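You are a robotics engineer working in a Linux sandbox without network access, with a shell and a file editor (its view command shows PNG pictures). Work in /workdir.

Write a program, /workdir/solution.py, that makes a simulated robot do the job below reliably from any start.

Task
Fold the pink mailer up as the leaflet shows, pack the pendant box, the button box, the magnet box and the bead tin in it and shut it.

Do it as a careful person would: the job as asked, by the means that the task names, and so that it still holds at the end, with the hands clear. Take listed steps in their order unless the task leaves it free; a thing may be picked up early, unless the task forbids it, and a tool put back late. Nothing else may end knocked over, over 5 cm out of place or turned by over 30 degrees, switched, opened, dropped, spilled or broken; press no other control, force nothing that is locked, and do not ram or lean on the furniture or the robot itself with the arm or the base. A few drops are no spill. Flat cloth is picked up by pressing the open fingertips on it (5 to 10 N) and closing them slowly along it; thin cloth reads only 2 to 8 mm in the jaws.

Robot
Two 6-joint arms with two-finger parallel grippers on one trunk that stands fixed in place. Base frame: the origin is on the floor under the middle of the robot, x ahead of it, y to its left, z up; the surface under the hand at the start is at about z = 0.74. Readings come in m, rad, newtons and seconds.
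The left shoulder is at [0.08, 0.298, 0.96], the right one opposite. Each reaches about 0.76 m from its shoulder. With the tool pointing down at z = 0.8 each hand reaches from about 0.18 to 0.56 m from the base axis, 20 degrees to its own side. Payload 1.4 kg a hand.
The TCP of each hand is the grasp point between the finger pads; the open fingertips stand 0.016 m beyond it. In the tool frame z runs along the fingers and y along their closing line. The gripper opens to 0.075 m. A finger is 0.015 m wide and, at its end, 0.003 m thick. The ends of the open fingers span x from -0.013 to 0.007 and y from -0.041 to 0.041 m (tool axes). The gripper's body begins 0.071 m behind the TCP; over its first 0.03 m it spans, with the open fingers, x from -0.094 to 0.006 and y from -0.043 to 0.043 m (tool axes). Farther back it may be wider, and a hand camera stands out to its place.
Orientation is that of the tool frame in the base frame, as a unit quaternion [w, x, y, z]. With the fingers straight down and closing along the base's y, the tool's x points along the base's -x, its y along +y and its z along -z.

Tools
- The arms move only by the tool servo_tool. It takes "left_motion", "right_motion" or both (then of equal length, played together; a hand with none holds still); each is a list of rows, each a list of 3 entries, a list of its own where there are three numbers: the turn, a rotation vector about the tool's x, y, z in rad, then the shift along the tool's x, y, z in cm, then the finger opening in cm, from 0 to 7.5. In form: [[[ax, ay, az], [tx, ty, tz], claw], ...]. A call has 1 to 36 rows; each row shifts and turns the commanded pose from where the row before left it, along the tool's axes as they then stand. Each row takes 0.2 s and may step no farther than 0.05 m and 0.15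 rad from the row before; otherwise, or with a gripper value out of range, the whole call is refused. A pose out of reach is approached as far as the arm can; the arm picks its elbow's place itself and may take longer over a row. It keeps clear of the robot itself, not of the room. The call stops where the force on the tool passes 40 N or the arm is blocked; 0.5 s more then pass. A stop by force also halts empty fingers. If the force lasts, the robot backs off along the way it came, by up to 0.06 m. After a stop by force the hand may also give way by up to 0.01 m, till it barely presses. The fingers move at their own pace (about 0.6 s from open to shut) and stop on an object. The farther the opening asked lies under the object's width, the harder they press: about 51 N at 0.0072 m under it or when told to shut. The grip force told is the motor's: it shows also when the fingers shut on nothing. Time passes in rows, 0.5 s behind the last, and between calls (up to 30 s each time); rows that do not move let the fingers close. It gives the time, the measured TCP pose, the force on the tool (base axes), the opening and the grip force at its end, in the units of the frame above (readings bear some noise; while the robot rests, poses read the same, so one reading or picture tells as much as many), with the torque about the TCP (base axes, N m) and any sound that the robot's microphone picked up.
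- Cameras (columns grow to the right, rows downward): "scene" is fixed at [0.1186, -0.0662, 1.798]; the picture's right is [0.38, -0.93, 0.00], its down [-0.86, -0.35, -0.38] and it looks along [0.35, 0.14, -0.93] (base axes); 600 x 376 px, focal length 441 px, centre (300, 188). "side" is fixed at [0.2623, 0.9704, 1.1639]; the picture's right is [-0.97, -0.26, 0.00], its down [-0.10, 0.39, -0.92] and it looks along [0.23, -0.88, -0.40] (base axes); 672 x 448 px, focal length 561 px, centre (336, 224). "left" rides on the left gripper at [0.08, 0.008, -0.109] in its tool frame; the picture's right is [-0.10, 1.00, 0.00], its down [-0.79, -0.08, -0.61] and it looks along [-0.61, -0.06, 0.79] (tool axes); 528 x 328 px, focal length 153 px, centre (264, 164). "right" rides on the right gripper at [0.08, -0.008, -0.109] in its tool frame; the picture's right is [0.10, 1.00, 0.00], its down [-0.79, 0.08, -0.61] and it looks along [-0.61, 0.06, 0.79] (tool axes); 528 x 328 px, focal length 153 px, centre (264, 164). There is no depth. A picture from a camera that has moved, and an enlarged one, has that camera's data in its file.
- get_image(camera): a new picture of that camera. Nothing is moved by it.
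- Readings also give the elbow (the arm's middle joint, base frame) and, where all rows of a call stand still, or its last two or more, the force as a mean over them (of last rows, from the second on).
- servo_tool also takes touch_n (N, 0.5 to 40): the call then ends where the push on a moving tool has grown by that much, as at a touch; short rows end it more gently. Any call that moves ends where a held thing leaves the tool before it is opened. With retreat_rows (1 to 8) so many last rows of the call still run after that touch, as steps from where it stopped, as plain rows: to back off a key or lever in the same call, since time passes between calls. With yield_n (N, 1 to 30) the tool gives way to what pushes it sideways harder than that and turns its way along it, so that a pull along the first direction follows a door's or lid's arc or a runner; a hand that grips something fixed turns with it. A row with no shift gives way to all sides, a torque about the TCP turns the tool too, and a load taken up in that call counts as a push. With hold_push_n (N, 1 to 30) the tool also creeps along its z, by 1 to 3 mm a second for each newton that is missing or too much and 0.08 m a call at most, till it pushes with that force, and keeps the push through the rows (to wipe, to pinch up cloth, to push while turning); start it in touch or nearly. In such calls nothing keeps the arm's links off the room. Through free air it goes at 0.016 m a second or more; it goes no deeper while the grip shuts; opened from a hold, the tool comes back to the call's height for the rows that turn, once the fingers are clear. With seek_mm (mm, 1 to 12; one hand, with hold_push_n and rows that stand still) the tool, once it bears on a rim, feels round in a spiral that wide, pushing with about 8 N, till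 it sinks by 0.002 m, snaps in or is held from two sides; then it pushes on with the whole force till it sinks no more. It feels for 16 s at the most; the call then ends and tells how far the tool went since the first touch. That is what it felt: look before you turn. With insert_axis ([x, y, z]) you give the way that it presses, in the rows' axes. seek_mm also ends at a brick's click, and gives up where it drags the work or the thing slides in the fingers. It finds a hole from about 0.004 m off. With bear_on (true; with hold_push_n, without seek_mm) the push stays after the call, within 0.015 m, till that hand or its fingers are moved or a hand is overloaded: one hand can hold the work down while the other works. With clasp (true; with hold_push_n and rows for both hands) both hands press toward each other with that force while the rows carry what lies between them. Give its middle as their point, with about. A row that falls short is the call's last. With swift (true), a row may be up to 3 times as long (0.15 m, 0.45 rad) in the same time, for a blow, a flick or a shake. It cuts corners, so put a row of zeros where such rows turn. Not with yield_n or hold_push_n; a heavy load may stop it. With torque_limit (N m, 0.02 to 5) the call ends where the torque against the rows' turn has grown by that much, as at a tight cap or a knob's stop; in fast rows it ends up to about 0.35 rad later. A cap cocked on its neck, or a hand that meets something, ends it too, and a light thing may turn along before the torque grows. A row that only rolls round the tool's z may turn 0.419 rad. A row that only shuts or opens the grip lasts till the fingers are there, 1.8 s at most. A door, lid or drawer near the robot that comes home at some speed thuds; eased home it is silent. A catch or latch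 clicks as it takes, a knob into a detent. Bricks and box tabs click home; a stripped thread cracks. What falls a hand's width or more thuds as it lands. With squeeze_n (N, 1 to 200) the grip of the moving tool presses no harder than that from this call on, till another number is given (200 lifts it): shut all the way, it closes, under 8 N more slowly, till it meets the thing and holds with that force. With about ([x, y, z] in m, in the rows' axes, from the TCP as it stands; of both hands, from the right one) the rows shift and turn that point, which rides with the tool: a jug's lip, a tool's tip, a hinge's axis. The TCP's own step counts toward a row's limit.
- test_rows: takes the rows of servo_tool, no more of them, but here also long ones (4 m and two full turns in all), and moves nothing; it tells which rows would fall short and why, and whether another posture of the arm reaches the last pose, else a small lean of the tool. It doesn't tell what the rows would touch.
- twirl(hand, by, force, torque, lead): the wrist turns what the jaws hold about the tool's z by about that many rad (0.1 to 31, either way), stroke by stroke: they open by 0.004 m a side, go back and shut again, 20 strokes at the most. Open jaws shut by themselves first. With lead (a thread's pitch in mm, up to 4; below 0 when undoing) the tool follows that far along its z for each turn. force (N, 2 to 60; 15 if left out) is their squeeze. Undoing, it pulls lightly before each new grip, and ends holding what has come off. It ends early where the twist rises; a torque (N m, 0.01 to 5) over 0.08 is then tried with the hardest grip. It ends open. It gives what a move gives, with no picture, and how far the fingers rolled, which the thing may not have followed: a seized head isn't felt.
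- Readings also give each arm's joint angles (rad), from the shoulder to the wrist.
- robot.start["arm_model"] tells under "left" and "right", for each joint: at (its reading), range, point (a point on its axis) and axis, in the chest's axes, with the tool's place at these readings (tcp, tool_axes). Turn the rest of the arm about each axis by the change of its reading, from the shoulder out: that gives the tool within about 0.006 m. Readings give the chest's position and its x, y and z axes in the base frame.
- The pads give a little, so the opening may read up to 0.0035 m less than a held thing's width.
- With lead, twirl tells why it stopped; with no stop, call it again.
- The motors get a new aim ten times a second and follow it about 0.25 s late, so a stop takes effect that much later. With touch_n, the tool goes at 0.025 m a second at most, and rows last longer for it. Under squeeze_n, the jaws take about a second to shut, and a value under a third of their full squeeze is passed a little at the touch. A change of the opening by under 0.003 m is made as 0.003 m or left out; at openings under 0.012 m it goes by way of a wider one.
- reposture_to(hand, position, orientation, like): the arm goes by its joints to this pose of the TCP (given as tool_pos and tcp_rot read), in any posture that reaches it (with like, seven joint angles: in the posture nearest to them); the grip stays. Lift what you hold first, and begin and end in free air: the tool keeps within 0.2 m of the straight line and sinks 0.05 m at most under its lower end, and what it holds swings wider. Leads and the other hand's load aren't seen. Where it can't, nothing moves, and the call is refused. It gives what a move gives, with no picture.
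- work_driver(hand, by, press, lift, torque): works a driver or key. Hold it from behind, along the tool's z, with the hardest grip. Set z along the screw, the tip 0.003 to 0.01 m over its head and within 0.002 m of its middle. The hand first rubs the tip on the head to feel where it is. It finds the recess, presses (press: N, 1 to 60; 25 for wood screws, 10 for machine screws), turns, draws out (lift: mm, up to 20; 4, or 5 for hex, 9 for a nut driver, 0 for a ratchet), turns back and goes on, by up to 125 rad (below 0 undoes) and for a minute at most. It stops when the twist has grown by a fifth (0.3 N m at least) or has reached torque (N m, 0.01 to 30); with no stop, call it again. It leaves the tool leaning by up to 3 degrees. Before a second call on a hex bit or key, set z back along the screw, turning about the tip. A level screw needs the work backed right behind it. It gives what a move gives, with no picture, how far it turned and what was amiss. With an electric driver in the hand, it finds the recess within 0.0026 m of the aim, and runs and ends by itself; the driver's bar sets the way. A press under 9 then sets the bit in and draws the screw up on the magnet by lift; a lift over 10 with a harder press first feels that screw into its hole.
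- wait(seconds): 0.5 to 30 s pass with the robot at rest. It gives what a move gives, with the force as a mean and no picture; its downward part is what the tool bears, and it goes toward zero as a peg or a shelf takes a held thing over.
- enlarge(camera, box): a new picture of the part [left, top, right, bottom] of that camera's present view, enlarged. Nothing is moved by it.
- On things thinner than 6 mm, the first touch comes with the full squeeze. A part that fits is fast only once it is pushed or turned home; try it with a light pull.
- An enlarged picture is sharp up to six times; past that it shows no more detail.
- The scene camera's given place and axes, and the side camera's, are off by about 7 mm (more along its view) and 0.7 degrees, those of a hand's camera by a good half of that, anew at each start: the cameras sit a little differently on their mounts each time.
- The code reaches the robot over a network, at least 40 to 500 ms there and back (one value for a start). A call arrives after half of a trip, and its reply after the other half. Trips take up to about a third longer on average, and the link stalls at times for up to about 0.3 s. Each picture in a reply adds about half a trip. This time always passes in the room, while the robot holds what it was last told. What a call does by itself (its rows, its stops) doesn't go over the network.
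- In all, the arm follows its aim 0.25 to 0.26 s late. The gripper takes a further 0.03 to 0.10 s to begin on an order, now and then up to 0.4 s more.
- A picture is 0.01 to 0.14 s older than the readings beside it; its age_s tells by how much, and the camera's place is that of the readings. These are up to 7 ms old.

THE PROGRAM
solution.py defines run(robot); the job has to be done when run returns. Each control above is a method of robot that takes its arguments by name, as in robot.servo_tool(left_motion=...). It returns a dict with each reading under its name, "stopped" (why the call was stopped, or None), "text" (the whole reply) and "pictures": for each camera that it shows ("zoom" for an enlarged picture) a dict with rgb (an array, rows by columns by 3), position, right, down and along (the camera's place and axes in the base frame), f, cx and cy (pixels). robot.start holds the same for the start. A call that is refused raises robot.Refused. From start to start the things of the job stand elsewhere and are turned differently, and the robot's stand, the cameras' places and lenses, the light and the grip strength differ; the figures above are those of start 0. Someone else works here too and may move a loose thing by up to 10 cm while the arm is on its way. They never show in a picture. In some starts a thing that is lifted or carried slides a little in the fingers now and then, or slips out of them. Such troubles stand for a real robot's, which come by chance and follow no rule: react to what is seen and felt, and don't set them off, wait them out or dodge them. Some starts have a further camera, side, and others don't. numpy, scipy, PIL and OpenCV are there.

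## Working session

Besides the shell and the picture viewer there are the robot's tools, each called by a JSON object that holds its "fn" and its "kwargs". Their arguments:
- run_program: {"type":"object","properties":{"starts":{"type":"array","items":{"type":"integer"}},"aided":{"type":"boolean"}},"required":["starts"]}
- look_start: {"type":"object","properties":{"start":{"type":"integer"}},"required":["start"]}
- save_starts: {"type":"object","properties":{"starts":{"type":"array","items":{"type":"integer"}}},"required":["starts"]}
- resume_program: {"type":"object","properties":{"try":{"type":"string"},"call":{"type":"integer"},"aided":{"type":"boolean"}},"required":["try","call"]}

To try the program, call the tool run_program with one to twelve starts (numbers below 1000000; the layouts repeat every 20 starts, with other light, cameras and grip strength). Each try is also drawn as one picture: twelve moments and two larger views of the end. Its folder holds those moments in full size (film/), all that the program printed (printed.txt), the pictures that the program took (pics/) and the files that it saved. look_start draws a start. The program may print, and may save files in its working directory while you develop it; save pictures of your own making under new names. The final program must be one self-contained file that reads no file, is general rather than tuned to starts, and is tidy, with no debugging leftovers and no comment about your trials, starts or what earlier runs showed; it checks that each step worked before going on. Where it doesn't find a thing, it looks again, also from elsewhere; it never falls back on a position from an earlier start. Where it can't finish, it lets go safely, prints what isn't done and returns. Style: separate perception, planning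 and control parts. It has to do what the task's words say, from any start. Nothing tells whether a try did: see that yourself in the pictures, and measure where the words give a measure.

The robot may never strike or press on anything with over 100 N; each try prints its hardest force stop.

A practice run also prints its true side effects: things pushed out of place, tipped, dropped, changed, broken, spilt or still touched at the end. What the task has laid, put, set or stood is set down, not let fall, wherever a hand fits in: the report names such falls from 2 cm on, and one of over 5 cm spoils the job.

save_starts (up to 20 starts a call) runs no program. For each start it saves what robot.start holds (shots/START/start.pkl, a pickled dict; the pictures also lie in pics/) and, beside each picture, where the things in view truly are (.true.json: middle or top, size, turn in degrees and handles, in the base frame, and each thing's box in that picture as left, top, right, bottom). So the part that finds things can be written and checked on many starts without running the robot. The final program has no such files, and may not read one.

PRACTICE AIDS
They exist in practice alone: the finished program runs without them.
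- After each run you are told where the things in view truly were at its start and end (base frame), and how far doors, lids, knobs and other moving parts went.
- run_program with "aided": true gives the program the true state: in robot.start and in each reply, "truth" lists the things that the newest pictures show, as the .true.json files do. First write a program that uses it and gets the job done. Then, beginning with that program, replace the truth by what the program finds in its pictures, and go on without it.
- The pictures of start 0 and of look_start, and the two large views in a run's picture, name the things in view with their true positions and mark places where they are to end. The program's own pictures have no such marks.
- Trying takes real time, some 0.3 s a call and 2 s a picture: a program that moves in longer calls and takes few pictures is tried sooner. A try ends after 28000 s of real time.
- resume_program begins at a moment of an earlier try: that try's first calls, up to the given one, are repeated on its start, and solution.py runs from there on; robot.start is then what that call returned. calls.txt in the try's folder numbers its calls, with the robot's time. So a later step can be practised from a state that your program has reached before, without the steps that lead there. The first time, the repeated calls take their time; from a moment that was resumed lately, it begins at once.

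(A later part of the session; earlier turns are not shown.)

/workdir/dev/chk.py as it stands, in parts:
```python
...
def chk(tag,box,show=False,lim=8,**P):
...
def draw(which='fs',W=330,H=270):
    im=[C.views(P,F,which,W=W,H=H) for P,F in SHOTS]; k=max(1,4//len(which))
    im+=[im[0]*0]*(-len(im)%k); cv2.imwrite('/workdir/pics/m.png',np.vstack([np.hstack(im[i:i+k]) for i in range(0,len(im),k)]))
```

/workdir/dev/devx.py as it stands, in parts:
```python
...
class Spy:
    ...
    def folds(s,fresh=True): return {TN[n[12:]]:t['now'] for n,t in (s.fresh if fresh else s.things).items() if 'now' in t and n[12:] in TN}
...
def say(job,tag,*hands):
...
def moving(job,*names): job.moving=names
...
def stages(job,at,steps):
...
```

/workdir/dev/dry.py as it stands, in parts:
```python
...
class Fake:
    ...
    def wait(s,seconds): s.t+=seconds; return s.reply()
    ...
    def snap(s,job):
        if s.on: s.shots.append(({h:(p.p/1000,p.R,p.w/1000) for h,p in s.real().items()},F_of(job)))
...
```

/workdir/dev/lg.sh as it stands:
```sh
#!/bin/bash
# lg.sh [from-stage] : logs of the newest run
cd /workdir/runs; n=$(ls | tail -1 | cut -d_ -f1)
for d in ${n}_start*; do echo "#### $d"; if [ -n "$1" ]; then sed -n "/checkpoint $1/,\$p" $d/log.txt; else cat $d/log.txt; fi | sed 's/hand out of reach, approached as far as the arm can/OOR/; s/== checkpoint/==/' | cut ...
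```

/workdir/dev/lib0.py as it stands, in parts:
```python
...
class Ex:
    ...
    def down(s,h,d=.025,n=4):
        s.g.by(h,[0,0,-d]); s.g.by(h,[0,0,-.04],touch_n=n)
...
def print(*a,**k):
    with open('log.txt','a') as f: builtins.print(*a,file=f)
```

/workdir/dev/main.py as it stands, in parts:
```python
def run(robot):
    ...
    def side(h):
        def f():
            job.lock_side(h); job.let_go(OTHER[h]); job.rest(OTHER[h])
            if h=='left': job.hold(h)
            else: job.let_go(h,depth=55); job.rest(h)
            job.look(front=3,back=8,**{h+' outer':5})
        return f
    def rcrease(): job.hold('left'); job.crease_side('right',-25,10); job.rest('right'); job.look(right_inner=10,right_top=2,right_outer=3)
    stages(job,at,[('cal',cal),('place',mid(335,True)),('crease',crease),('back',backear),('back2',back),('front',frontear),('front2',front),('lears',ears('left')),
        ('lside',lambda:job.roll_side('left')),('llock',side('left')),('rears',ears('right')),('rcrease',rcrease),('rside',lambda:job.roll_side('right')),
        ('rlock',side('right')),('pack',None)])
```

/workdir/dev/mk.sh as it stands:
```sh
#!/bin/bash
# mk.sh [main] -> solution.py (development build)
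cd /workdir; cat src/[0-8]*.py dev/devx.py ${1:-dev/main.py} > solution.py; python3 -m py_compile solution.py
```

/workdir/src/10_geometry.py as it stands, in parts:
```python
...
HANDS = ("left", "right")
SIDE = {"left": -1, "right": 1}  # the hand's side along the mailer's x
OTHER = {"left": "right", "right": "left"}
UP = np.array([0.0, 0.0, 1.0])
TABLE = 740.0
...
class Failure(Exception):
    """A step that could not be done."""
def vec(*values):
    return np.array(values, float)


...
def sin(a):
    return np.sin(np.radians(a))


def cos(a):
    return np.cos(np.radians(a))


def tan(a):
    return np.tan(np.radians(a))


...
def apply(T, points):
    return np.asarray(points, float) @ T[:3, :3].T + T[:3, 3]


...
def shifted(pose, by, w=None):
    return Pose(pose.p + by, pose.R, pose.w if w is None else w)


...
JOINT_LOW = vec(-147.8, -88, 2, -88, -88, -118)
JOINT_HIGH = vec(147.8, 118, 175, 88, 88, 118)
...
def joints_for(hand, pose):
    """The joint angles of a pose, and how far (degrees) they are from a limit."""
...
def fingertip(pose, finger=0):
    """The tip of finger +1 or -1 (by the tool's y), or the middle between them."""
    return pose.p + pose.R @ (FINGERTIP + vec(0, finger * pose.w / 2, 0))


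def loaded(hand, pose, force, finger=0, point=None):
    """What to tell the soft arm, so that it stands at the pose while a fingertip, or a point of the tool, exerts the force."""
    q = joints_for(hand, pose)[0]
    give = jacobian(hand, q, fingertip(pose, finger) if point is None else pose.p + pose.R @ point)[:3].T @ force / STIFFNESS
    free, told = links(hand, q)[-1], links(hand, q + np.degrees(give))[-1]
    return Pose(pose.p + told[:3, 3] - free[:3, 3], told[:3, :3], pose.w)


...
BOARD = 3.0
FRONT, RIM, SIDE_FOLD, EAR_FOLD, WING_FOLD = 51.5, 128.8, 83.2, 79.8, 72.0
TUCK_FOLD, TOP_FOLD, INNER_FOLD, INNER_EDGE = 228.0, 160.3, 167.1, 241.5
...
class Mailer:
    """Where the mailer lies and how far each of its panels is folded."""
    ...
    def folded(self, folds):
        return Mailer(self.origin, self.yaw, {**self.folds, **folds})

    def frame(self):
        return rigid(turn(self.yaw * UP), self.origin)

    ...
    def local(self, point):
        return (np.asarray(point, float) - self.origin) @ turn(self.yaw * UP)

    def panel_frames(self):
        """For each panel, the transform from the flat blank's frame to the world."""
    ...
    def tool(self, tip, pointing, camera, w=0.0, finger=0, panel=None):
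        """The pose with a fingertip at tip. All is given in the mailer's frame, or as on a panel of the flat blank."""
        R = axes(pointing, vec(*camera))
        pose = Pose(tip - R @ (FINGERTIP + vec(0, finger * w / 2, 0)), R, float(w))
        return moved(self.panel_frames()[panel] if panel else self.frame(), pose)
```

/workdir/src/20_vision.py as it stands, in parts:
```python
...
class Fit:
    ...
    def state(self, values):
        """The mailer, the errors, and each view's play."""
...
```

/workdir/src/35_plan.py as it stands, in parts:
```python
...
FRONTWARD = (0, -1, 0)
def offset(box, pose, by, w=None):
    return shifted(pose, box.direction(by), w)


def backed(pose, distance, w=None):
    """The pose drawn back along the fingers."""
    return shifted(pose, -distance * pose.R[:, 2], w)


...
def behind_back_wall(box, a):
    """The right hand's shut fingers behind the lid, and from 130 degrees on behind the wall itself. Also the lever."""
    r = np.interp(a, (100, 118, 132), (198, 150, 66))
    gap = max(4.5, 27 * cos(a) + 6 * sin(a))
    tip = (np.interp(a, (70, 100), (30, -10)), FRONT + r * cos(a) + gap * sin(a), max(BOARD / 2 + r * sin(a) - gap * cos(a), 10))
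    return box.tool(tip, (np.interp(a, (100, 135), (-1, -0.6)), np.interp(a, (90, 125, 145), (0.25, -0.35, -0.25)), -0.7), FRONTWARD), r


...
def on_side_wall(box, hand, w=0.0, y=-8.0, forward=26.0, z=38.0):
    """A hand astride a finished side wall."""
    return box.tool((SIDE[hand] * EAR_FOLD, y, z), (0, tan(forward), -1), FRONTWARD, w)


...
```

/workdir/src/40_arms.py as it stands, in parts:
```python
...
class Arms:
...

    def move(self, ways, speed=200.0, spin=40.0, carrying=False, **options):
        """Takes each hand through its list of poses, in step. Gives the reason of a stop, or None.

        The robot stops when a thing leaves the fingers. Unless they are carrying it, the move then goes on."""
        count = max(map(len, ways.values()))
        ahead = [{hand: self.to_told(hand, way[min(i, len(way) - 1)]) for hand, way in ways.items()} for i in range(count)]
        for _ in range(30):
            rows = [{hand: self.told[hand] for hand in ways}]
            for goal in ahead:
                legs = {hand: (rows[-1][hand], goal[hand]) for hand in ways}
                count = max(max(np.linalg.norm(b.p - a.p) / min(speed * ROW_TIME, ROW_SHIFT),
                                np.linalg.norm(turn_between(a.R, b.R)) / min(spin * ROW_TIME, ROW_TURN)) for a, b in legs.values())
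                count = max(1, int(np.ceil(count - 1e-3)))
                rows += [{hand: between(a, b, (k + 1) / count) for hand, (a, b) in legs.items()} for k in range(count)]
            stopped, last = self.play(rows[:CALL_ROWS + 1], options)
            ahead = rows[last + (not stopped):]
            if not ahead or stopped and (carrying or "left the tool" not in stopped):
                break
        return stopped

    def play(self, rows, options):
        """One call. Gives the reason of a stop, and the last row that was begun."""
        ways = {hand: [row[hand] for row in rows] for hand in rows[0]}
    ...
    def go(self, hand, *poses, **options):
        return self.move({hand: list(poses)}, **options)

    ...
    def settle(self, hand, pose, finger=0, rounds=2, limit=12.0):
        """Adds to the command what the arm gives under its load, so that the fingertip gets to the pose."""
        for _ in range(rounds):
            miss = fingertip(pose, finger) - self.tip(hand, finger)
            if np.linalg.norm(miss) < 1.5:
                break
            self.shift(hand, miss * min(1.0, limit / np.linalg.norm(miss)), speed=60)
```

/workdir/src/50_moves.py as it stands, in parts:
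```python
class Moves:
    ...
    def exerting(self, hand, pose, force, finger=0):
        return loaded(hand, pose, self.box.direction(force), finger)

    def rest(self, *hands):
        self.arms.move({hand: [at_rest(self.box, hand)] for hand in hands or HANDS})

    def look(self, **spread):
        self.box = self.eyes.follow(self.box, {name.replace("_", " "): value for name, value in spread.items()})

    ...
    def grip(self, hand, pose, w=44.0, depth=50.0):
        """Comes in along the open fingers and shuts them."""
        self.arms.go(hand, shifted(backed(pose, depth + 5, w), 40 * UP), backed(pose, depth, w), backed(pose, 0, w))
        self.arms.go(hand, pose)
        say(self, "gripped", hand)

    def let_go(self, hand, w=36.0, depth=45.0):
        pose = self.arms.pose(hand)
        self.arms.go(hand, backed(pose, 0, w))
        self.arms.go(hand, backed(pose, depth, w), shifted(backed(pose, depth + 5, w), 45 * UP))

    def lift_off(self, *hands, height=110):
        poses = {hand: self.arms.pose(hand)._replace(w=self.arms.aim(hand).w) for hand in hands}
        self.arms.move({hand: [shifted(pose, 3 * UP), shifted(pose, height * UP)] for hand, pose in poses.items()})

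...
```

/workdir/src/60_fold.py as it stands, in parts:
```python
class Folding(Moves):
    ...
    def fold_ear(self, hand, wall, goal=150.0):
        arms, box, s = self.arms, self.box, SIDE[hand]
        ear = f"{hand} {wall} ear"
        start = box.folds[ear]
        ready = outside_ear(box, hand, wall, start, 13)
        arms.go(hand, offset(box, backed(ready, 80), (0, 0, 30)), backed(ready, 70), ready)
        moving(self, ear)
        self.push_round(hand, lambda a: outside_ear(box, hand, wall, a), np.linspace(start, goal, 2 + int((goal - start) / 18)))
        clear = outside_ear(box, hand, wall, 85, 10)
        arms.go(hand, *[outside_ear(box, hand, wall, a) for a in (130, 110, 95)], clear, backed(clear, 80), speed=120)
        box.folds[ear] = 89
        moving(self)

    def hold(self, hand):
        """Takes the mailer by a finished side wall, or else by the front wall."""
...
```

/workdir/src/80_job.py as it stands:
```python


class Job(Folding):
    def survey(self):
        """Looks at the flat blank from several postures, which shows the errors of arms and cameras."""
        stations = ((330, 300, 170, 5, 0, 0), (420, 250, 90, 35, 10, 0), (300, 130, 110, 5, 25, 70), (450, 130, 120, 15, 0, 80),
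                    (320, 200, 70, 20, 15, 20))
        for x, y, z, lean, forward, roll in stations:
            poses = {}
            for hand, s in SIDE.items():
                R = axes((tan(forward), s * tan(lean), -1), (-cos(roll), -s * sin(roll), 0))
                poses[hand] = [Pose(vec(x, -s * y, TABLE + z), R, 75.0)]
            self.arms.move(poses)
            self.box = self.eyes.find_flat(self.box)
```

```bash
cd /workdir; dev/lg.sh | tail -n +7
```

```text
142 t274 let go |l -173,-23,188 lag 1,0,0 F 0,0,-1 w36 |box 1,-3,2 -0 t0 | LI=25
144 t278 scoop |l -125,-9,39 lag 1,-2,-1 F -1,1,1 w62 |r 60,-54,45 lag -3,3,2 F 1,-1,0 w2 |box 1,-3,2 -0 t0 | LT=9 LO=78 LI=33 LBE=84
145 t282 scooped |l -80,6,61 lag 6,-2,2 F -3,-2,0 w68 |r 58,-51,46 lag -10,2,4 F 2,0,-1 w2 |box 1,3,2 -1 t0 | LI=67 LT=20 LO=90 LBE=90
   [147] stopped in row 3 (left hand): the held thing left the tool; the commanded pose is now the measured one
148 t287 rolled |l -74,16,26 lag -2,-2,-2 F -1,-1,1 w15 |r 60,-53,46 lag -2,-2,0 F 1,0,-2 w2 |box 1,0,2 -1 t1 | LI=124 LFE=90 LT=49 BW=69
== llock call 148 t287
   [149] stopped in row 2 (left hand): the held thing left the tool; the commanded pose is now the measured one
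150 t290 closed |l -76,17,22 lag -4,-4,-4 F -1,-2,2 w10 |r 61,-53,46 lag -2,-2,0 F 0,0,0 w2 |box 2,1,2 -1 t0 | LI=120 LT=58
   [151] heard: click
151 t293 press 16 0 |l -77,15,11 lag -13,-21,-18 F 0,-4,28 w12 |box 3,1,2 -1 t1 | LI=89 LT=91
152 t294 press 16 2.0 |l -79,15,12 lag -14,-21,-18 F -1,-4,28 w12 |box 3,1,2 -1 t1 | 
153 t295 press 16 4 |l -80,15,12 lag -14,-20,-17 F 0,-3,29 w12 |box 3,1,2 -1 t1 | LT=93
154 t296 press 22 0 |l -79,12,8 lag -16,-26,-20 F 1,-1,27 w12 |box 3,1,2 -1 t1 | LI=87
156 t299 eased |l -79,12,20 lag -1,1,2 F 0,0,-2 w16 |box 2,1,2 -1 t0 | 
161 t308 gripped |l -81,13,37 lag 2,-1,1 F 0,1,2 w9 |box -4,1,2 -1 t0 | LI=89 LID=0
   see 164 (449,3,-91.8) sc 0.65 miss [-0.2 -0.3] -0.2 FW=87/88 BW=70/69 LBE=82/89 LO=90/90 RBE=0/-4
== rears call 164 t308
167 t318 pushed to 105 |r 77,24,27 lag -5,-2,3 F 2,3,-2 |box -5,3,2 -1 t0 | RBE=87
169 t322 dwelt |r 77,23,27 lag -5,-2,2 F 2,2,-1 |l -82,12,37 lag 3,0,1 F -1,0,1 w9 |box -5,3,2 -1 t0 | 
172 t331 pushed to 150 |r 54,41,24 lag -6,0,1 F 3,-3,1 |box -6,4,2 -0 t0 | RBE=133
174 t337 dwelt |r 51,35,21 lag -5,0,1 F 1,1,0 |l -83,12,37 lag 4,0,1 F -1,0,0 w9 |box -6,4,2 -0 t0 | 
177 t345 pushed to 150 |r 55,-31,21 lag -5,-7,0 F 2,2,0 |box -8,4,2 -0 t0 | RFE=160 RBE=77
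179 t350 dwelt |r 51,-32,21 lag -4,-6,-1 F 2,1,0 |l -84,12,37 lag 5,0,1 F -1,-1,1 w9 |box -8,3,2 -0 t0 | 
   see 184 (453,11,-91.8) sc 0.71 miss [ 0.3 -0.4] -0.2 FW=88/89 BW=70/69 LBE=82/90 RFE=95/94 RBE=78/77
== rcrease call 184 t355
187 t363 table 1.5 |r 258,-27,1 lag -2,-2,-5 F 1,-1,6 w50 | 
188 t365 edge 232.2 |r 232,-24,4 lag -10,-1,-1 F 3,-2,1 w50 |box -5,2,2 -0 t0 | 
189 t367 lift 30 |r 218,-23,44 lag -14,-2,2 F 3,3,0 w50 |box -8,3,2 -0 t0 | RI=12 RT=13 RO=4
191 t372 creased |r 153,-25,77 lag -5,-2,0 F 2,0,0 w50 |box -8,3,2 -0 t0 | RI=15 RT=59 RFE=94 RO=12
   see 196 (456,17,-92.3) sc 0.70 miss [ 0.9 -0.8] 0.3 LBE=82/90 RO=-0/12 RT=7/59 RI=28/3
== rside call 196 t376
199 t384 gripped |r 209,-13,36 lag -1,1,-6 F 0,0,2 w2 |box 0,1,2 -1 t0 | RI=4 RT=30 RO=-0
201 t392 outer creased |r 97,-14,134 lag -11,3,-2 F 2,0,1 w2 |l -77,11,38 lag 4,1,1 F -1,-2,0 w9 |box -1,0,2 -2 t0 | RI=3 RT=33 RO=66
204 t397 let go |r 174,-26,188 lag -1,1,1 F 0,-1,-1 w36 |box -1,0,2 -1 t0 | 
206 t402 scoop |r 125,-9,41 lag -1,-2,-3 F 2,1,1 w62 |l -77,11,38 lag 4,2,2 F -2,-1,0 w9 |box 0,1,2 -1 t0 | RT=36 RO=75 RI=6 RBE=83
207 t404 scooped |r 80,5,62 lag -8,0,3 F 4,-1,2 w65 |l -75,11,37 lag 12,4,5 F -3,1,-2 w9 |box 0,1,2 -1 t0 | RT=68 RI=13 LT=91 RO=90 RBE=90
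209 t408 rolled |r 68,19,32 lag 8,-5,-7 F 4,-5,10 w20 |l -82,12,37 lag 4,2,2 F 0,2,-4 w9 |box -6,3,2 +0 t0 | RI=76 RT=90 RFE=89
== rlock call 209 t408
210 t409 closed |r 70,19,31 lag 9,-6,-13 F 4,-8,25 w20 |l -80,11,37 lag 4,2,2 F 0,3,-4 w9 |box -4,3,2 +0 t0 | RI=77
   [211] stopped in row 4 (right hand): the force on the tool passed its limit at 42 N (the readings are from after the stop); the commanded pose is now the measured one
211 t411 press 16 0 |r 69,21,32 lag 0,0,0 F 4,-6,14 w18 |box -5,4,2 +1 t0 | RI=87 RT=82
   [212] heard: click / stopped in row 2 (right hand): the held thing left the tool; the commanded pose is now the measured one
213 t415 press 16 2.0 |r 81,9,10 lag 13,-13,-16 F 0,-4,28 w13 |box -2,2,2 +0 t0 | RI=90 RT=91
214 t416 press 16 4 |r 80,10,11 lag 15,-14,-16 F 3,-5,26 w13 |box -2,3,2 +0 t0 | 
215 t418 press 22 0 |r 80,8,7 lag 17,-19,-19 F 0,-2,28 w11 |box -3,3,2 +0 t0 | RI=88
217 t421 eased |r 79,10,20 lag 1,3,2 F 0,-1,0 w16 |box -1,2,2 +0 t0 | 
   see 226 (460,20,-91.9) sc 0.77 miss [ 1.1 -1.3] -0.2 FW=88/89 BW=70/69 LBE=82/89 RFE=95/90 RBE=78/89 RO=101/90
== pack call 226 t432
```

```bash
cd /workdir
cat >> src/35_plan.py <<'E'


def on_tuck(box, hand, w=0.0):
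    """A hand astride a corner of the tuck flap."""
    s = SIDE[hand]
    return box.tool((s * 38, TUCK_FOLD + 42, BOARD / 2), (-s * cos(38), -sin(38), 0), (s, -1, 0), w, panel="tuck")


def round_wing(box, hand, a, behind=0.0):
    """One finger behind the lid, the other on a wing that is folded by a."""
    s, reach, gap = SIDE[hand], 46, np.interp(a, (0, 90, 160), (4.5, 2.5, 1.5))
    out, ahead = reach * cos(a) + gap * sin(a), BOARD / 2 + reach * sin(a) - gap * cos(a)
    return box.tool((s * (WING_FOLD + out), 184, ahead - behind), (-s, -0.45, 0), (0, -1, 0), max(ahead + 1, 0), s, panel="lid")


def on_rim(box, hand):
    """Shut fingers on top of a side wall, clear of the lid and its wings."""
    s = SIDE[hand]
    return box.tool((s * 78.5, -18, 81), (-s * tan(33), tan(15), -1), FRONTWARD)


def over_ridge(box, hand, tilt, gap=0.0):
    """One finger on the tuck flap and the other behind the lid."""
    s, frames = SIDE[hand], box.panel_frames()
    front = box.local(apply(frames["tuck"], (s * 25, TUCK_FOLD + 46, -1 - gap)))
    to_lid = np.linalg.inv(frames["lid"]) @ box.frame()
    w = -(apply(to_lid, front)[2] + 1 + gap) / (to_lid[2, :3] @ vec(0, cos(tilt), sin(tilt)))
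    return box.tool(front, (-s * tan(32), sin(tilt), -cos(tilt)), (s, 0, 0), np.clip(w, 40, 74), s)


def on_lid(box, hand, tilt, w, back=30.0):
    """The rear finger on the lid, this far from the tuck's fold."""
    s = SIDE[hand]
    tip = box.local(apply(box.panel_frames()["lid"], (s * 25, TUCK_FOLD - back, -1)))
    return box.tool(tip, (-s * tan(32), sin(tilt), -cos(tilt)), (s, 0, 0), w, -s)
E
dev/mk.sh; cat > /tmp/c1.py <<'E'
import sys; sys.path.insert(0,'/workdir/dev')
from chk import *
F={'front':88,'back':88}
for h in HANDS: F.update({h+' '+n:90 for n in('front ear','back ear','outer','top','inner')})
box=Mailer((445,0,740),-90,F)
for a in (68,88): b=box.folded({'back':a}); chk(('tuck',a),b,left=on_tuck(b,'left'),lim=6)
b=box.folded({'back':84})
for a in (0,45,90,130,163): chk(('wing',a),b.folded({'right wing':a}),left=on_tuck(b,'left'),right=round_wing(b,'right',a),lim=6,show=a==90)
b=b.folded({'right wing':98,'left wing':98})
chk('swap',b,left=on_tuck(b,'left'),right=on_tuck(b,'right'),lim=6)
for f in ((84,0,0),(78,6,40),(72,12,80),(70,14,108)):
    c=b.folded(dict(zip(('back','lid','tuck'),f))); chk(('turn',f),c,left=on_rim(c,'left'),right=on_tuck(c,'right'),lim=6,show=f[2]==108)
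for f in ((76,8,60,-5),(76,14,85,-5),(77,20,106,-5),(78,40,108,12),(78,58,108,26)):
    c=b.folded(dict(zip(('back','lid','tuck'),f))); P=over_ridge(c,'right',f[3]); chk(('ridge',f),c,left=on_rim(c,'left'),right=P,lim=6,show=f[1] in(20,58))
    T=c.panel_frames(); print('   w %.0f'%P.w,'tip',c.local(apply(T['tuck'],(0,301,0))),'front',c.local(fingertip(P,1)),'rear on lid',apply(np.linalg.inv(T['lid']),fingertip(P,-1)))
for f in ((78,58,100,22,70),(84,74,95,10,70),(89,90,90,0,70)):
    c=b.folded(dict(zip(('back','lid','tuck'),f))); P=on_lid(c,'right',f[3],f[4]); chk(('lid',f),c,left=on_rim(c,'left'),right=P,lim=6)
draw('fr')
E
python3 /tmp/c1.py
```

```text
('tuck', 68) |l IK-46(J4)
('tuck', 88) |l TF:f-=-2
('wing', 0) |l IK5(J4) TF:f+=-2 |r RLW:f+=-3
('wing', 45) |l IK5(J4) TF:f+=-2 |r RLW:f+=-0
('wing', 90) |l IK5(J4) TF:f+=-2 |r L:f-=1 RLW:f+=-1
('wing', 130) |l IK5(J4) TF:f+=-2 |r L:f-=1 TF:f-=1 RLW:f+=0
('wing', 163) |l IK5(J4) TF:f+=-2 |r L:f-=1 TF:f-=1 RLW:f+=0 TF:tool=8
swap |l IK5(J4) TF:f+=-2 |r IK5(J4) TF:f-=-2
('turn', (84, 0, 0)) |l LFE:f+=3 LOW:f+=0 LWT:f+=-1 LIW:f+=1 |r IK5(J4) TF:f-=-2
('turn', (78, 6, 40)) |l LFE:f+=3 LOW:f+=0 LWT:f+=-1 LIW:f+=1 |r TF:f+=-2
('turn', (72, 12, 80)) |l LFE:f+=3 LOW:f+=0 LWT:f+=-1 LIW:f+=1 |r TF:f-=-2
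('turn', (70, 14, 108)) |l LFE:f+=3 LOW:f+=0 LWT:f+=-1 LIW:f+=1 |r IK-20(J4) TF:f+=-2 RLW:f+=-5
('ridge', (76, 8, 60, -5)) |l LFE:f+=3 LOW:f+=0 LWT:f+=-1 LIW:f+=1 |r IK-9(J4) TF:f+=-4
   w 41 tip [ -0.   22.4 219.3] front [ 25.   44.8 204.2] rear on lid [ 25.  253.9  -1. ]
('ridge', (76, 14, 85, -5)) |l LFE:f+=3 LOW:f+=0 LWT:f+=-1 LIW:f+=1 |r IK3(J4) L:f-=1 TF:f+=-1
   w 48 tip [  0.   -2.4 183.6] front [ 25.   24.6 182.2] rear on lid [ 25.  230.3  -1. ]
('ridge', (77, 20, 106, -5)) |l LFE:f+=3 LOW:f+=0 LWT:f+=-1 LIW:f+=1 |r IK12(J4) L:f-=1 TF:f+=-1
   w 48 tip [ -0.  -11.  148.1] front [ 25.   13.5 159.6] rear on lid [ 25.  207.6  -1. ]
('ridge', (78, 40, 108, 12)) |l LFE:f+=3 LOW:f+=0 LWT:f+=-1 LIW:f+=1 |r L:f-=0 TF:f+=-1
   w 49 tip [  0.  -30.8 113.2] front [ 25.  -12.8 133.3] rear on lid [ 25.  202.7  -1. ]
('ridge', (78, 58, 108, 26)) |l LFE:f+=3 LOW:f+=0 LWT:f+=-1 LIW:f+=1 |r L:f-=0 TF:f+=-1
   w 50 tip [ -0.  -37.1  81.1] front [ 25.  -26.2 105.8] rear on lid [ 25. 199.  -1.]
('lid', (78, 58, 100, 22, 70)) |l LFE:f+=3 LOW:f+=0 LWT:f+=-1 LIW:f+=1 |r L:f-=0
('lid', (84, 74, 95, 10, 70)) |l LFE:f+=3 LOW:f+=0 LWT:f+=-1 LIW:f+=1 |r L:f-=-0
('lid', (89, 90, 90, 0, 70)) |l L:f-=1 LFE:f+=3 LLW:f-=2 LOW:f+=0 LWT:f+=-1 LIW:f+=1 |r L:f-=-1
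```

View /workdir/pics/m.png

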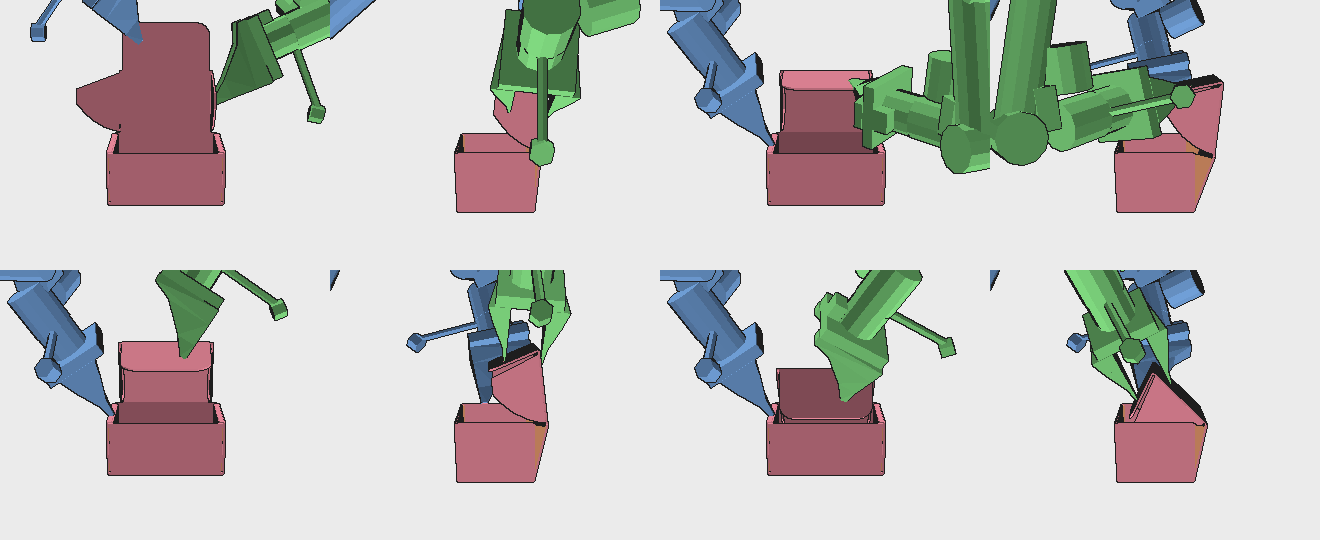

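```bash
cd /workdir; cat > /tmp/c2.py <<'E'
import sys; sys.path.insert(0,'/workdir/dev')
from chk import *
F={'front':88,'back':88}
for X in (385,400,420,445):
  box=Mailer((X,0,740),-90,F)
  for t in (20,28,36,45):
    o=[]
    for f in ((66,0,0),(72,0,0),(84,0,0),(72,5,60),(70,5,108),(80,10,108)):
        b=box.folded(dict(zip(('back','lid','tuck'),f)))
        q,m=joints_for('right',b.tool((38,270,1.5),(-cos(t),-sin(t),0),(1,-1,0),0,panel='tuck')); o.append('%4.0f J%d'%(m,np.argmin(np.minimum(q-JOINT_LOW,JOINT_HIGH-q))+1))
    print(X,t,*o)
  o=[]
  for f in ((72,5,60,-5),(76,8,60,5),(76,14,85,0),(77,20,106,-5),(78,62,108,30)):
        c=box.folded(dict(zip(('back','lid','tuck'),f))); o.append('%.0f'%joints_for('right',over_ridge(c,'right',f[3]))[1])
  print('  ridge',*o,' wing',*['%.0f'%joints_for('right',round_wing(box.folded({'back':84}),'right',a))[1] for a in (0,90,160)])
E
python3 /tmp/c2.py
```

```text
385 20    4 J4   18 J5   21 J5   34 J5  -12 J4  -34 J4
385 28  -10 J4    8 J4   29 J5   41 J3  -15 J4  -39 J4
385 36  -21 J4   -6 J4   33 J4   42 J3  -17 J4  -43 J4
385 45  -32 J4  -14 J4   23 J4   44 J3  -18 J4  -45 J4
  ridge 7 32 32 32 43  wing 22 24 26
400 20   -4 J4   13 J5   21 J5   33 J5   -9 J4  -31 J4
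400 28  -17 J4    1 J4   28 J5   44 J5  -12 J4  -36 J4
400 36  -28 J4  -10 J4   28 J4   45 J3  -14 J4  -39 J4
400 45  -39 J4  -21 J4   17 J4   47 J3  -15 J4  -42 J4
  ridge 1 26 30 29 46  wing 22 23 26
420 20  -14 J4    3 J5   21 J5   32 J5   -5 J4  -26 J4
420 28  -27 J4   -9 J4   28 J5   43 J5   -8 J4  -32 J4
420 36  -38 J4  -19 J4   19 J4   47 J6  -10 J4  -35 J4
420 45  -48 J4  -30 J4    8 J4   48 J6  -11 J4  -38 J4
  ridge -8 18 22 23 50  wing 22 23 25
445 20  -27 J4   -9 J4   20 J5   31 J5   -1 J4  -22 J4
445 28  -39 J4  -21 J4   17 J5   42 J5   -4 J4  -27 J4
445 36  -50 J4  -31 J4    7 J4   47 J6   -6 J4  -30 J4
445 45  -60 J4  -42 J4   -3 J4   47 J6   -7 J4  -33 J4
  ridge -18 8 12 12 55  wing 22 23 25
```

```bash
cd /workdir; python3 - <<'E'
s=open('src/35_plan.py').read()
s=s.replace('''    """A hand astride a corner of the tuck flap."""
    s = SIDE[hand]
    return box.tool((s * 38, TUCK_FOLD + 42, BOARD / 2), (-s * cos(38), -sin(38), 0), (s, -1, 0), w, panel="tuck")''',
'''    """A hand astride a corner of the tuck flap."""
    s, lean = SIDE[hand], max(72 - box.folds["back"] - box.folds["lid"] - box.folds["tuck"], 0)
    tip, pointing, camera = (s * 40, TUCK_FOLD + 42, BOARD / 2), (-s * cos(20), -sin(20) * cos(lean), -sin(20) * sin(lean)), (0, -cos(lean), -sin(lean))
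    return box.tool(tip, pointing, camera, w, panel="tuck")''')
s+='''

def with_lid(box, back, lid, tuck):
    return box.folded({"back": back, "lid": lid, "tuck": tuck})
'''
open('src/35_plan.py','w').write(s)
s=open('src/80_job.py').read()
open('src/80_job.py','w').write(s.replace("class Job(Folding)","class Job(Closing)"))
E
cat > src/70_close.py <<'E'


class Closing(Folding):
    """Steps 6 and 7 of the leaflet."""

    def move_box(self, x):
        self.hold("left")
        self.box = Mailer((x, 0, TABLE), -90, self.box.folds)
        self.held = on_side_wall(self.box, "left", 0, 12, 46)
        self.arms.go("left", self.held, speed=100)
        self.let_go("left")
        self.rest("left")

    def fold_wing(self, hand, goal=163.0):
        """Sweeps a wing round with one finger, by opening and shutting the hand, while the other finger backs the lid."""
        arms, box = self.arms, self.box
        start = box.folds[hand + " wing"]
        ready = round_wing(box, hand, start, 14)
        arms.go(hand, offset(box, backed(ready, 70), (0, -10, 30)), backed(ready, 50), ready)
        moving(self, hand + " wing")
        for angles in (np.linspace(start, 90, 7), np.linspace(105, goal, 5)):
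            arms.go(hand, *[round_wing(box, hand, a) for a in angles], speed=50)
            say(self, "wing %d" % angles[-1], (hand, SIDE[hand]), OTHER[hand])
        arms.wait(4)
        say(self, "dwelt", hand)
        clear = round_wing(box, hand, 80)
        arms.go(hand, *[round_wing(box, hand, a) for a in (145, 125, 105)], clear, backed(clear, 60), speed=100)
        box.folds[hand + " wing"] = 98
        moving(self)

    def press_rim(self, hand, force=14):
        pose = on_rim(self.box, hand)
        self.arms.go(hand, shifted(backed(pose, 70), 20 * UP), shifted(pose, 10 * UP))
        self.arms.settle(hand, shifted(pose, 10 * UP))
        self.arms.go(hand, pose, loaded(hand, pose, -force * UP), speed=50)
        say(self, "rim", hand)

    def fold_tuck(self, hand, goal=98.0):
        arms, box = self.arms, self.box
        now = vec(*[box.folds[name] for name in ("back", "lid", "tuck")])
        moving(self, "back")
        arms.go(hand, *[on_tuck(with_lid(box, *folds), hand) for folds in np.linspace(now, (68, 4, goal), 8)[1:]], speed=100)
        arms.wait(4)
        say(self, "tuck", hand, OTHER[hand])
        arms.go(hand, *[on_tuck(with_lid(box, *folds), hand) for folds in ((71, 3, 80), (74, 2, 60))], speed=100)
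        self.let_go(hand, depth=45)
        box.folds.update({"back": 74, "lid": 2, "tuck": 55})
        moving(self)

    def shut_lid(self, hand):
        """With the back wall leaning back, the tuck's tip passes well behind the front wall."""
        arms, box = self.arms, self.box
        ready = over_ridge(box, hand, 8, 12)
        arms.go(hand, offset(box, backed(ready, 40), (0, -10, 15)), ready)
        moving(self, "back")
        now = [box.folds[name] for name in ("back", "lid", "tuck")] + [8]
        for first, last in ((now, (76, 12, 85, 2)), ((76, 12, 85, 2), (76, 22, 106, -4)), ((76, 22, 106, -4), (77, 45, 107, 15)), ((77, 45, 107, 15), (78, 66, 106, 30))):
            arms.go(hand, *[over_ridge(with_lid(box, *state[:3]), hand, state[3]) for state in np.linspace(first, last, 4)[1:]], speed=60)
            say(self, "ridge %s" % (last,), (hand, SIDE[hand]), OTHER[hand])
            snap(self, (0, 0, 110), 300)
        arms.go(hand, *[on_lid(with_lid(box, 78, 66, 100), hand, tilt, w) for tilt, w in ((27, 56), (20, 65), (12, 74))], speed=60)
        say(self, "opened", (hand, -SIDE[hand]))
        arms.go(hand, *[on_lid(with_lid(box, *folds), hand, tilt, 74) for *folds, tilt in ((82, 74, 95, 4), (86, 82, 92, -2), (90, 90, 90, -8))], speed=50)
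        say(self, "down", (hand, -SIDE[hand]))
        shut = on_lid(with_lid(box, 90, 90, 90), hand, -8, 74)
        arms.go(hand, self.exerting(hand, shut, (0, -2, -7), -SIDE[hand]), speed=40)
        arms.wait(4)
        say(self, "pressed", (hand, -SIDE[hand]))
        snap(self, (0, 0, 60), 250)
        box.folds.update({"back": 90, "lid": 90, "tuck": 90})
        self.lift_off(*HANDS, height=70)
        self.rest()
E
python3 - <<'E'
s=open('/workdir/dev/main.py').read()
s=s.replace("    stages(job","""    def pack(): job.move_box(390); job.look(back=5,lid=2,tuck=2)
    def rwing(): job.grip('left',on_tuck(job.box,'left'),50,45); job.fold_wing('right')
    def lwing():
        job.grip('right',on_tuck(job.box,'right'),50,45); job.let_go('left'); job.fold_wing('left'); job.rest('left'); job.look(back=3,lid=3,tuck=3,left_wing=10,right_wing=10)
    def tuck(): job.press_rim('left'); job.fold_tuck('right'); job.look(back=6,lid=6,tuck=10)
    def shut(): job.shut_lid('right'); job.arms.wait(5); job.look(back=5,lid=8,front=3); snap(job,(0,0,60),250)
    stages(job""").replace("('pack',None)","('pack',pack),('rwing',rwing),('lwing',lwing),('tuck',tuck),('shut',shut),('end',None)")
open('/workdir/dev/main.py','w').write(s)
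E
dev/mk.sh;  python3 dev/dry.py 384 4 -94 pack,rwing,lwing,tuck,shut 2>&1 | cut -c1-220 | tail -40
```

```text
== pack t360
  !grip:916 l LFE -2 f+@1/1; l LBE -2 f+@1/1; l LOW -5 f+@1/1; l LIW -5 f-@1/1
== rwing t371
  !grip:916 l TF -2 f+@1/1
  !fold_wing:1212 r L 1 f-@11/11
  !fold_wing:1212 r TF 1 f-@4/8
== lwing t391
  !grip:915 l TF -2 f+@2/8
  !grip:916 r TF -2 f+@1/1
  !fold_wing:1212 l L 1 f+@11/11
== tuck t413
  !press_rim:1223 r TF -2 f+@2/11
  !press_rim:1225 l LFE 1 f-@2/4; l LOW -1 f-@2/4; l LIW 4 f-@2/4
== shut t430
time 458
```

{"fn": "resume_program", "kwargs": {"try": "043_start16", "call": 226, "aided": true}}

```text
start 16: the program ran to its end; ended at 554 s after 61 calls; force stops 1, the hardest at 42 N; side effects: none; picture: runs/044_start16/film.png
truly, at the start (base frame, m): pink mailer middle [0.384, 0.004, 0.741], turned -94.0 degrees; pendant box middle [0.564, 0.199, 0.748], turned 64.0 degrees; pink mailer inside top [0.388, 0.003, 0.743], turned -94.0 degrees; button box middle [0.535, 0.317, 0.748], turned 130.0 degrees; magnet box middle [0.49, -0.245, 0.748], turned 169.0 degrees; bead tin middle [0.35, -0.351, 0.748], turned 58.0 degrees; pink mailer left inner wall middle [0.396, 0.208, 0.741], turned to 0.0 degrees (shut 90.0, open 0.0); pink mailer left wall top middle [0.394, 0.167, 0.741], turned to 0.0 degrees (shut 90.0, open 0.0); pink mailer right inner wall middle [0.371, -0.201, 0.741], turned to 0.0 degrees (shut 90.0, open 0.0); pink mailer left front ear middle [0.302, 0.112, 0.741], turned to -0.0 degrees (shut 90.0, open 0.0); pink mailer left outer wall middle [0.391, 0.125, 0.741], turned to -0.0 degrees (shut 90.0, open 0.0); pink mailer right wall top middle [0.374, -0.16, 0.741], turned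 to 0.0 degrees (shut 90.0, open 0.0)
truly, at the end (base frame, m): pink mailer middle [0.412, -0.019, 0.79], turned -79.0 degrees; pendant box middle [0.564, 0.199, 0.748], turned 64.0 degrees; pink mailer inside top [0.414, -0.018, 0.787], turned -79.0 degrees; button box middle [0.535, 0.317, 0.748], turned 130.0 degrees; magnet box middle [0.508, -0.248, 0.748], turned 164.0 degrees; bead tin middle [0.35, -0.351, 0.748], turned 58.0 degrees; pink mailer left front ear middle [0.42, 0.065, 0.83], turned to 89.5 degrees (shut 90.0, open 0.0); pink mailer left outer wall middle [0.431, 0.07, 0.803], turned to 89.6 degrees (shut 90.0, open 0.0); pink mailer right front ear middle [0.451, -0.092, 0.83], turned to 89.5 degrees (shut 90.0, open 0.0); pink mailer left wall top middle [0.467, 0.074, 0.817], turned to 87.8 degrees (shut 90.0, open 0.0); pink mailer left inner wall middle [0.433, 0.064, 0.804], turned to 91.6 degrees (shut 90.0, open 0.0); pink mailer right outer wall middle [0.463, -0.094, 0.803], turned to 89.6 degrees (shut 90.0, open 0.0); pink mailer right inner wall middle [0.462, -0.086, 0.803], turned to 87.4 degrees (shut 90.0, open 0.0); pink mailer left back ear middle [0.45, 0.071, 0.764], turned to 89.3 degrees (shut 90.0, open 0.0); pink mailer right wall top middle [0.498, -0.083, 0.816], turned to 92.1 degrees (shut 90.0, open 0.0); pink mailer front wall middle [0.429, -0.015, 0.852], turned to 89.4 degrees (shut 90.0, open 0.0)
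truly, parts that move: pink mailer left inner wall turns from 90 (shut) to 0 (open) degrees: 0 at the start, 0 to 134.2 on the way, 91.6 at the end; pink mailer left wall top turns from 90 (shut) to 0 (open) degrees: 0 at the start, 0 to 92.8 on the way, 87.8 at the end; pink mailer right inner wall turns from 90 (shut) to 0 (open) degrees: 0 at the start, 0 to 97.8 on the way, 87.4 at the end; pink mailer left front ear turns from 90 (shut) to 0 (open) degrees: -0 at the start, -0 to 92.8 on the way, 89.5 at the end; pink mailer left outer wall turns from 90 (shut) to 0 (open) degrees: -0 at the start, -0.3 to 90.4 on the way, 89.6 at the end; pink mailer right wall top turns from 90 (shut) to 0 (open) degrees: 0 at the start, 0 to 93.8 on the way, 92.1 at the end; pink mailer right lid wing turns from 90 (shut) to 0 (open) degrees: 0.1 at the start, -11 to 0.1 on the way, -1.4 at the end; pink mailer right front ear turns from 90 (shut) to 0 (open) degrees: -1.9 at the start, -1.9 to 160.6 on the way, 89.5 at the end
```

```bash
cd /workdir; dev/lg.sh
```

```text
#### 044_start16
resumed at pack 226
== pack call 226 t433
228 t438 gripped |l -86,10,36 lag 6,2,2 F 0,-1,2 w9 |box -7,-1,2 -0 t0 | LI=91 LT=89
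   see 235 (398,5,-89.3) sc 0.75 miss [ 0.7 -1.3] 0.2 BW=71/69 LBE=82/89 RFE=95/90 RBE=78/89 RO=101/90
== rwing call 235 t446
237 t453 gripped |l -44,123,206 lag 4,0,2 F 0,-1,0 w2 |box 3,-3,2 +1 t0 | 
   [238] right OOR: row 9 (row 9: joint 4 at its end (1 is at the shoulder); short by 0.011 m and 0.122 rad)
239 t460 wing 90 |r 74,52,144 lag 0,-1,-1 F 2,1,0 w49 |l -46,122,204 lag 6,0,4 F -1,1,1 w2 |box -1,-9,6 +2 t3 | RW=-11 TK=4
240 t462 wing 163 |r 31,79,133 lag -3,2,-1 F 4,-5,0 w18 |l -50,129,202 lag 10,-6,6 F -6,5,1 w2 |box -6,-10,12 +4 t8 | RW=-8 TK=8 LID=3
241 t467 dwelt |r 31,87,130 lag -3,2,-1 F 5,-4,1 w18 |box -6,-10,12 +4 t8 | 
== lwing call 242 t470
   [243] right OOR: row 3 (row 3: joint 4 at its end (1 is at the shoulder); short by 0.011 m and 0.017 rad)
244 t473 gripped |r 40,122,207 lag 0,0,1 F 0,2,0 |box 1,-2,3 +2 t1 | TK=3 RW=-1
   [247] left OOR: row 3 (row 3: joint 4 at its end (1 is at the shoulder); short by 0.032 m and 0.035 rad)
248 t482 wing 90 |l -76,43,142 lag 2,8,1 F -1,2,-1 w49 |r 40,122,208 lag 0,1,0 F 0,1,0 |box 27,19,50 +10 t70 | FW=89
249 t484 wing 163 |l -29,70,134 lag 1,11,-2 F 0,-2,1 w18 |r 40,122,208 lag 0,1,0 F 1,1,0 |box 27,19,50 +10 t70 | 
250 t489 dwelt |l -29,78,131 lag 1,11,-2 F -1,-1,0 w18 |box 27,19,50 +10 t70 | 
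   see 255 (399,-5,-92.0) sc 0.03 miss [15.9 19.5] 13.0 BW=70/70 LBE=82/89 LW=90/-0 RFE=95/90 RBE=78/89 RW=99/-1 RO=101/90
== tuck call 255 t494
258 t503 rim |l -98,-44,67 lag 0,12,-5 F 0,2,0 |box 16,20,50 +13 t70 | 
260 t511 tuck |r 40,68,176 lag 0,2,-1 F 1,0,1 |l -98,-44,67 lag 0,13,-5 F -1,-1,1 |box 16,20,50 +13 t70 | 
   see 266 (401,-15,-92.8) sc 0.03 miss [ 5.8 17.1] 13.7 BW=76/70 LID=5/1 TK=57/1 LBE=82/89 LW=90/-0 RFE=95/90 RBE=78/89 RW=99/-1 RO=101/90
== shut call 266 t516
268 t523 ridge (76, 12, 85, 2) |r 26,28,185 lag -1,0,-1 F 1,-3,-1 w47 |l -107,-48,67 lag 0,13,-5 F 0,0,0 |box 6,17,50 +14 t70 | 
270 t525 ridge (76, 22, 106, -4) |r 26,13,160 lag -1,1,-2 F 0,-3,0 w47 |l -107,-48,67 lag 0,13,-5 F 0,0,0 |box 6,17,50 +14 t70 | 
272 t528 ridge (77, 45, 107, 15) |r 25,-17,128 lag 0,1,0 F 0,2,0 w50 |l -107,-48,67 lag 0,13,-5 F 0,0,0 |box 6,17,50 +14 t70 | 
274 t530 ridge (78, 66, 106, 30) |r 25,-33,94 lag 0,2,-1 F 0,0,1 w53 |l -107,-48,67 lag 0,13,-5 F 0,0,0 |box 6,17,50 +14 t70 | 
276 t533 opened |r 24,11,121 lag 0,2,-1 F 0,-1,0 w74 |box 6,17,50 +14 t70 | 
277 t535 down |r 25,-19,83 lag 0,1,-1 F 0,-2,0 w74 |box 6,17,50 +14 t70 | 
279 t541 pressed |r 37,-37,73 lag 0,1,-2 F 0,1,-1 w74 |box 6,17,50 +14 t70 | 
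   see 286 (401,-19,-92.2) sc 0.05 miss [ 2.1 16.5] 13.1 FW=88/89 BW=90/70 LID=90/1 TK=90/1 LBE=82/89 LW=90/-0 RFE=95/90 RBE=78/89 RW=99/-1 RO=101/90
== end call 287 t551
```

```bash
cd /workdir; python3 - <<'E'
s=open('src/40_arms.py').read()
s=s.replace('''    def move(self, ways, speed=200.0, spin=40.0, carrying=False, **options):
        """Takes each hand through its list of poses, in step. Gives the reason of a stop, or None.
''','''    def move(self, ways, speed=200.0, spin=40.0, carrying=False, may_stop=False, **options):
        """Takes each hand through its list of poses, in step. Gives the reason of a stop, which fails unless it may stop.
''')
s=s.replace('''                break
        return stopped

    def play''','''                break
        if stopped and not may_stop:
            raise Failure("a move was stopped: " + stopped)
        return stopped

    def play''')
open('src/40_arms.py','w').write(s)
s=open('src/70_close.py').read()
s=s.replace('''        self.arms.go("left", self.held, speed=100)
        self.let_go("left")
        self.rest("left")
''','''        self.arms.go("left", self.held, speed=100)
        self.arms.settle("left", self.held)

    def right_back_wall(self):
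        """Pushes the lid upright from behind."""
        arms, box = self.arms, self.box
        start = box.folds["back"]
        at = [behind_back_wall(box, a)[0] for a in np.linspace(start - 7, 96, 5)]
        arms.go("right", offset(box, at[0], (130, -70, 0)), offset(box, at[0], (90, 0, 0)), at[0])
        moving(self, "back")
        arms.go("right", *at, speed=100)
        arms.wait(2)
        say(self, "upright", "right", "left")
        arms.go("right", at[2], offset(box, at[2], (120, 0, 0)))
        box.folds["back"] = 85
        moving(self)
        self.let_go("left")
        self.rest()
''')
open('src/70_close.py','w').write(s)
s=open('dev/main.py').read()
s=s.replace("job.move_box(390); job.look(back=5,lid=2,tuck=2)","job.move_box(400); job.right_back_wall(); job.look(back=5,lid=2,tuck=2)")
open('dev/main.py','w').write(s)
s=open('src/60_fold.py').read()
s=s.replace('''        box.folds[ear] = 89
''','''        box.folds[ear] = 89
        if wall == "back":
            box.folds["back"] = min(box.folds["back"], 72)
''')
open('src/60_fold.py','w').write(s)
E
dev/mk.sh;  python3 dev/dry.py 384 4 -94 pack,rwing,lwing,tuck,shut 2>&1 | cut -c1-220 | tail -40
cat > /tmp/c2.py <<'E'
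import sys; sys.path.insert(0,'/workdir/dev')
from chk import *
box=Mailer((400,0,740),-90)
for a in (72,78,84,90):
    b=box.folded({'back':a}); r=round_wing(b,'right',0,14)
    print(a,*['%.0f'%joints_for('right',p)[1] for p in (offset(b, backed(r, 70), (0, -10, 30)), backed(r, 50), r,round_wing(b,'right',90),round_wing(b,'right',160),on_tuck(b,'right'),shifted(backed(on_tuck(b,'right'),50),40*UP))])
print(['%.0f'%joints_for('right',behind_back_wall(box,a)[0])[1] for a in (52,58,64,70)])
E
python3 /tmp/c2.py
```

```text
== pack t360
  !grip:918 l LFE -2 f+@1/1; l LBE -2 f+@1/1; l LOW -5 f+@1/1; l LIW -5 f-@1/1
== rwing t382
  !grip:918 l TF -2 f+@1/1
  !fold_wing:1231 r L 1 f-@11/11
  !fold_wing:1231 r TF 1 f-@4/8
== lwing t402
  !grip:917 l TF -2 f+@2/8
  !grip:918 r TF -2 f-@1/1
  !fold_wing:1231 l L 1 f+@11/11
== tuck t425
  !press_rim:1242 r TF -2 f-@2/11
  !press_rim:1244 l LFE 1 f-@2/4; l LOW -1 f-@2/4; l LIW 4 f-@2/4
== shut t441
time 469
72 -26 -11 13 21 22 13 -12
78 -6 6 22 22 24 19 10
84 6 18 22 23 26 21 19
90 16 22 23 25 28 23 20
['8', '15', '23', '32']
```

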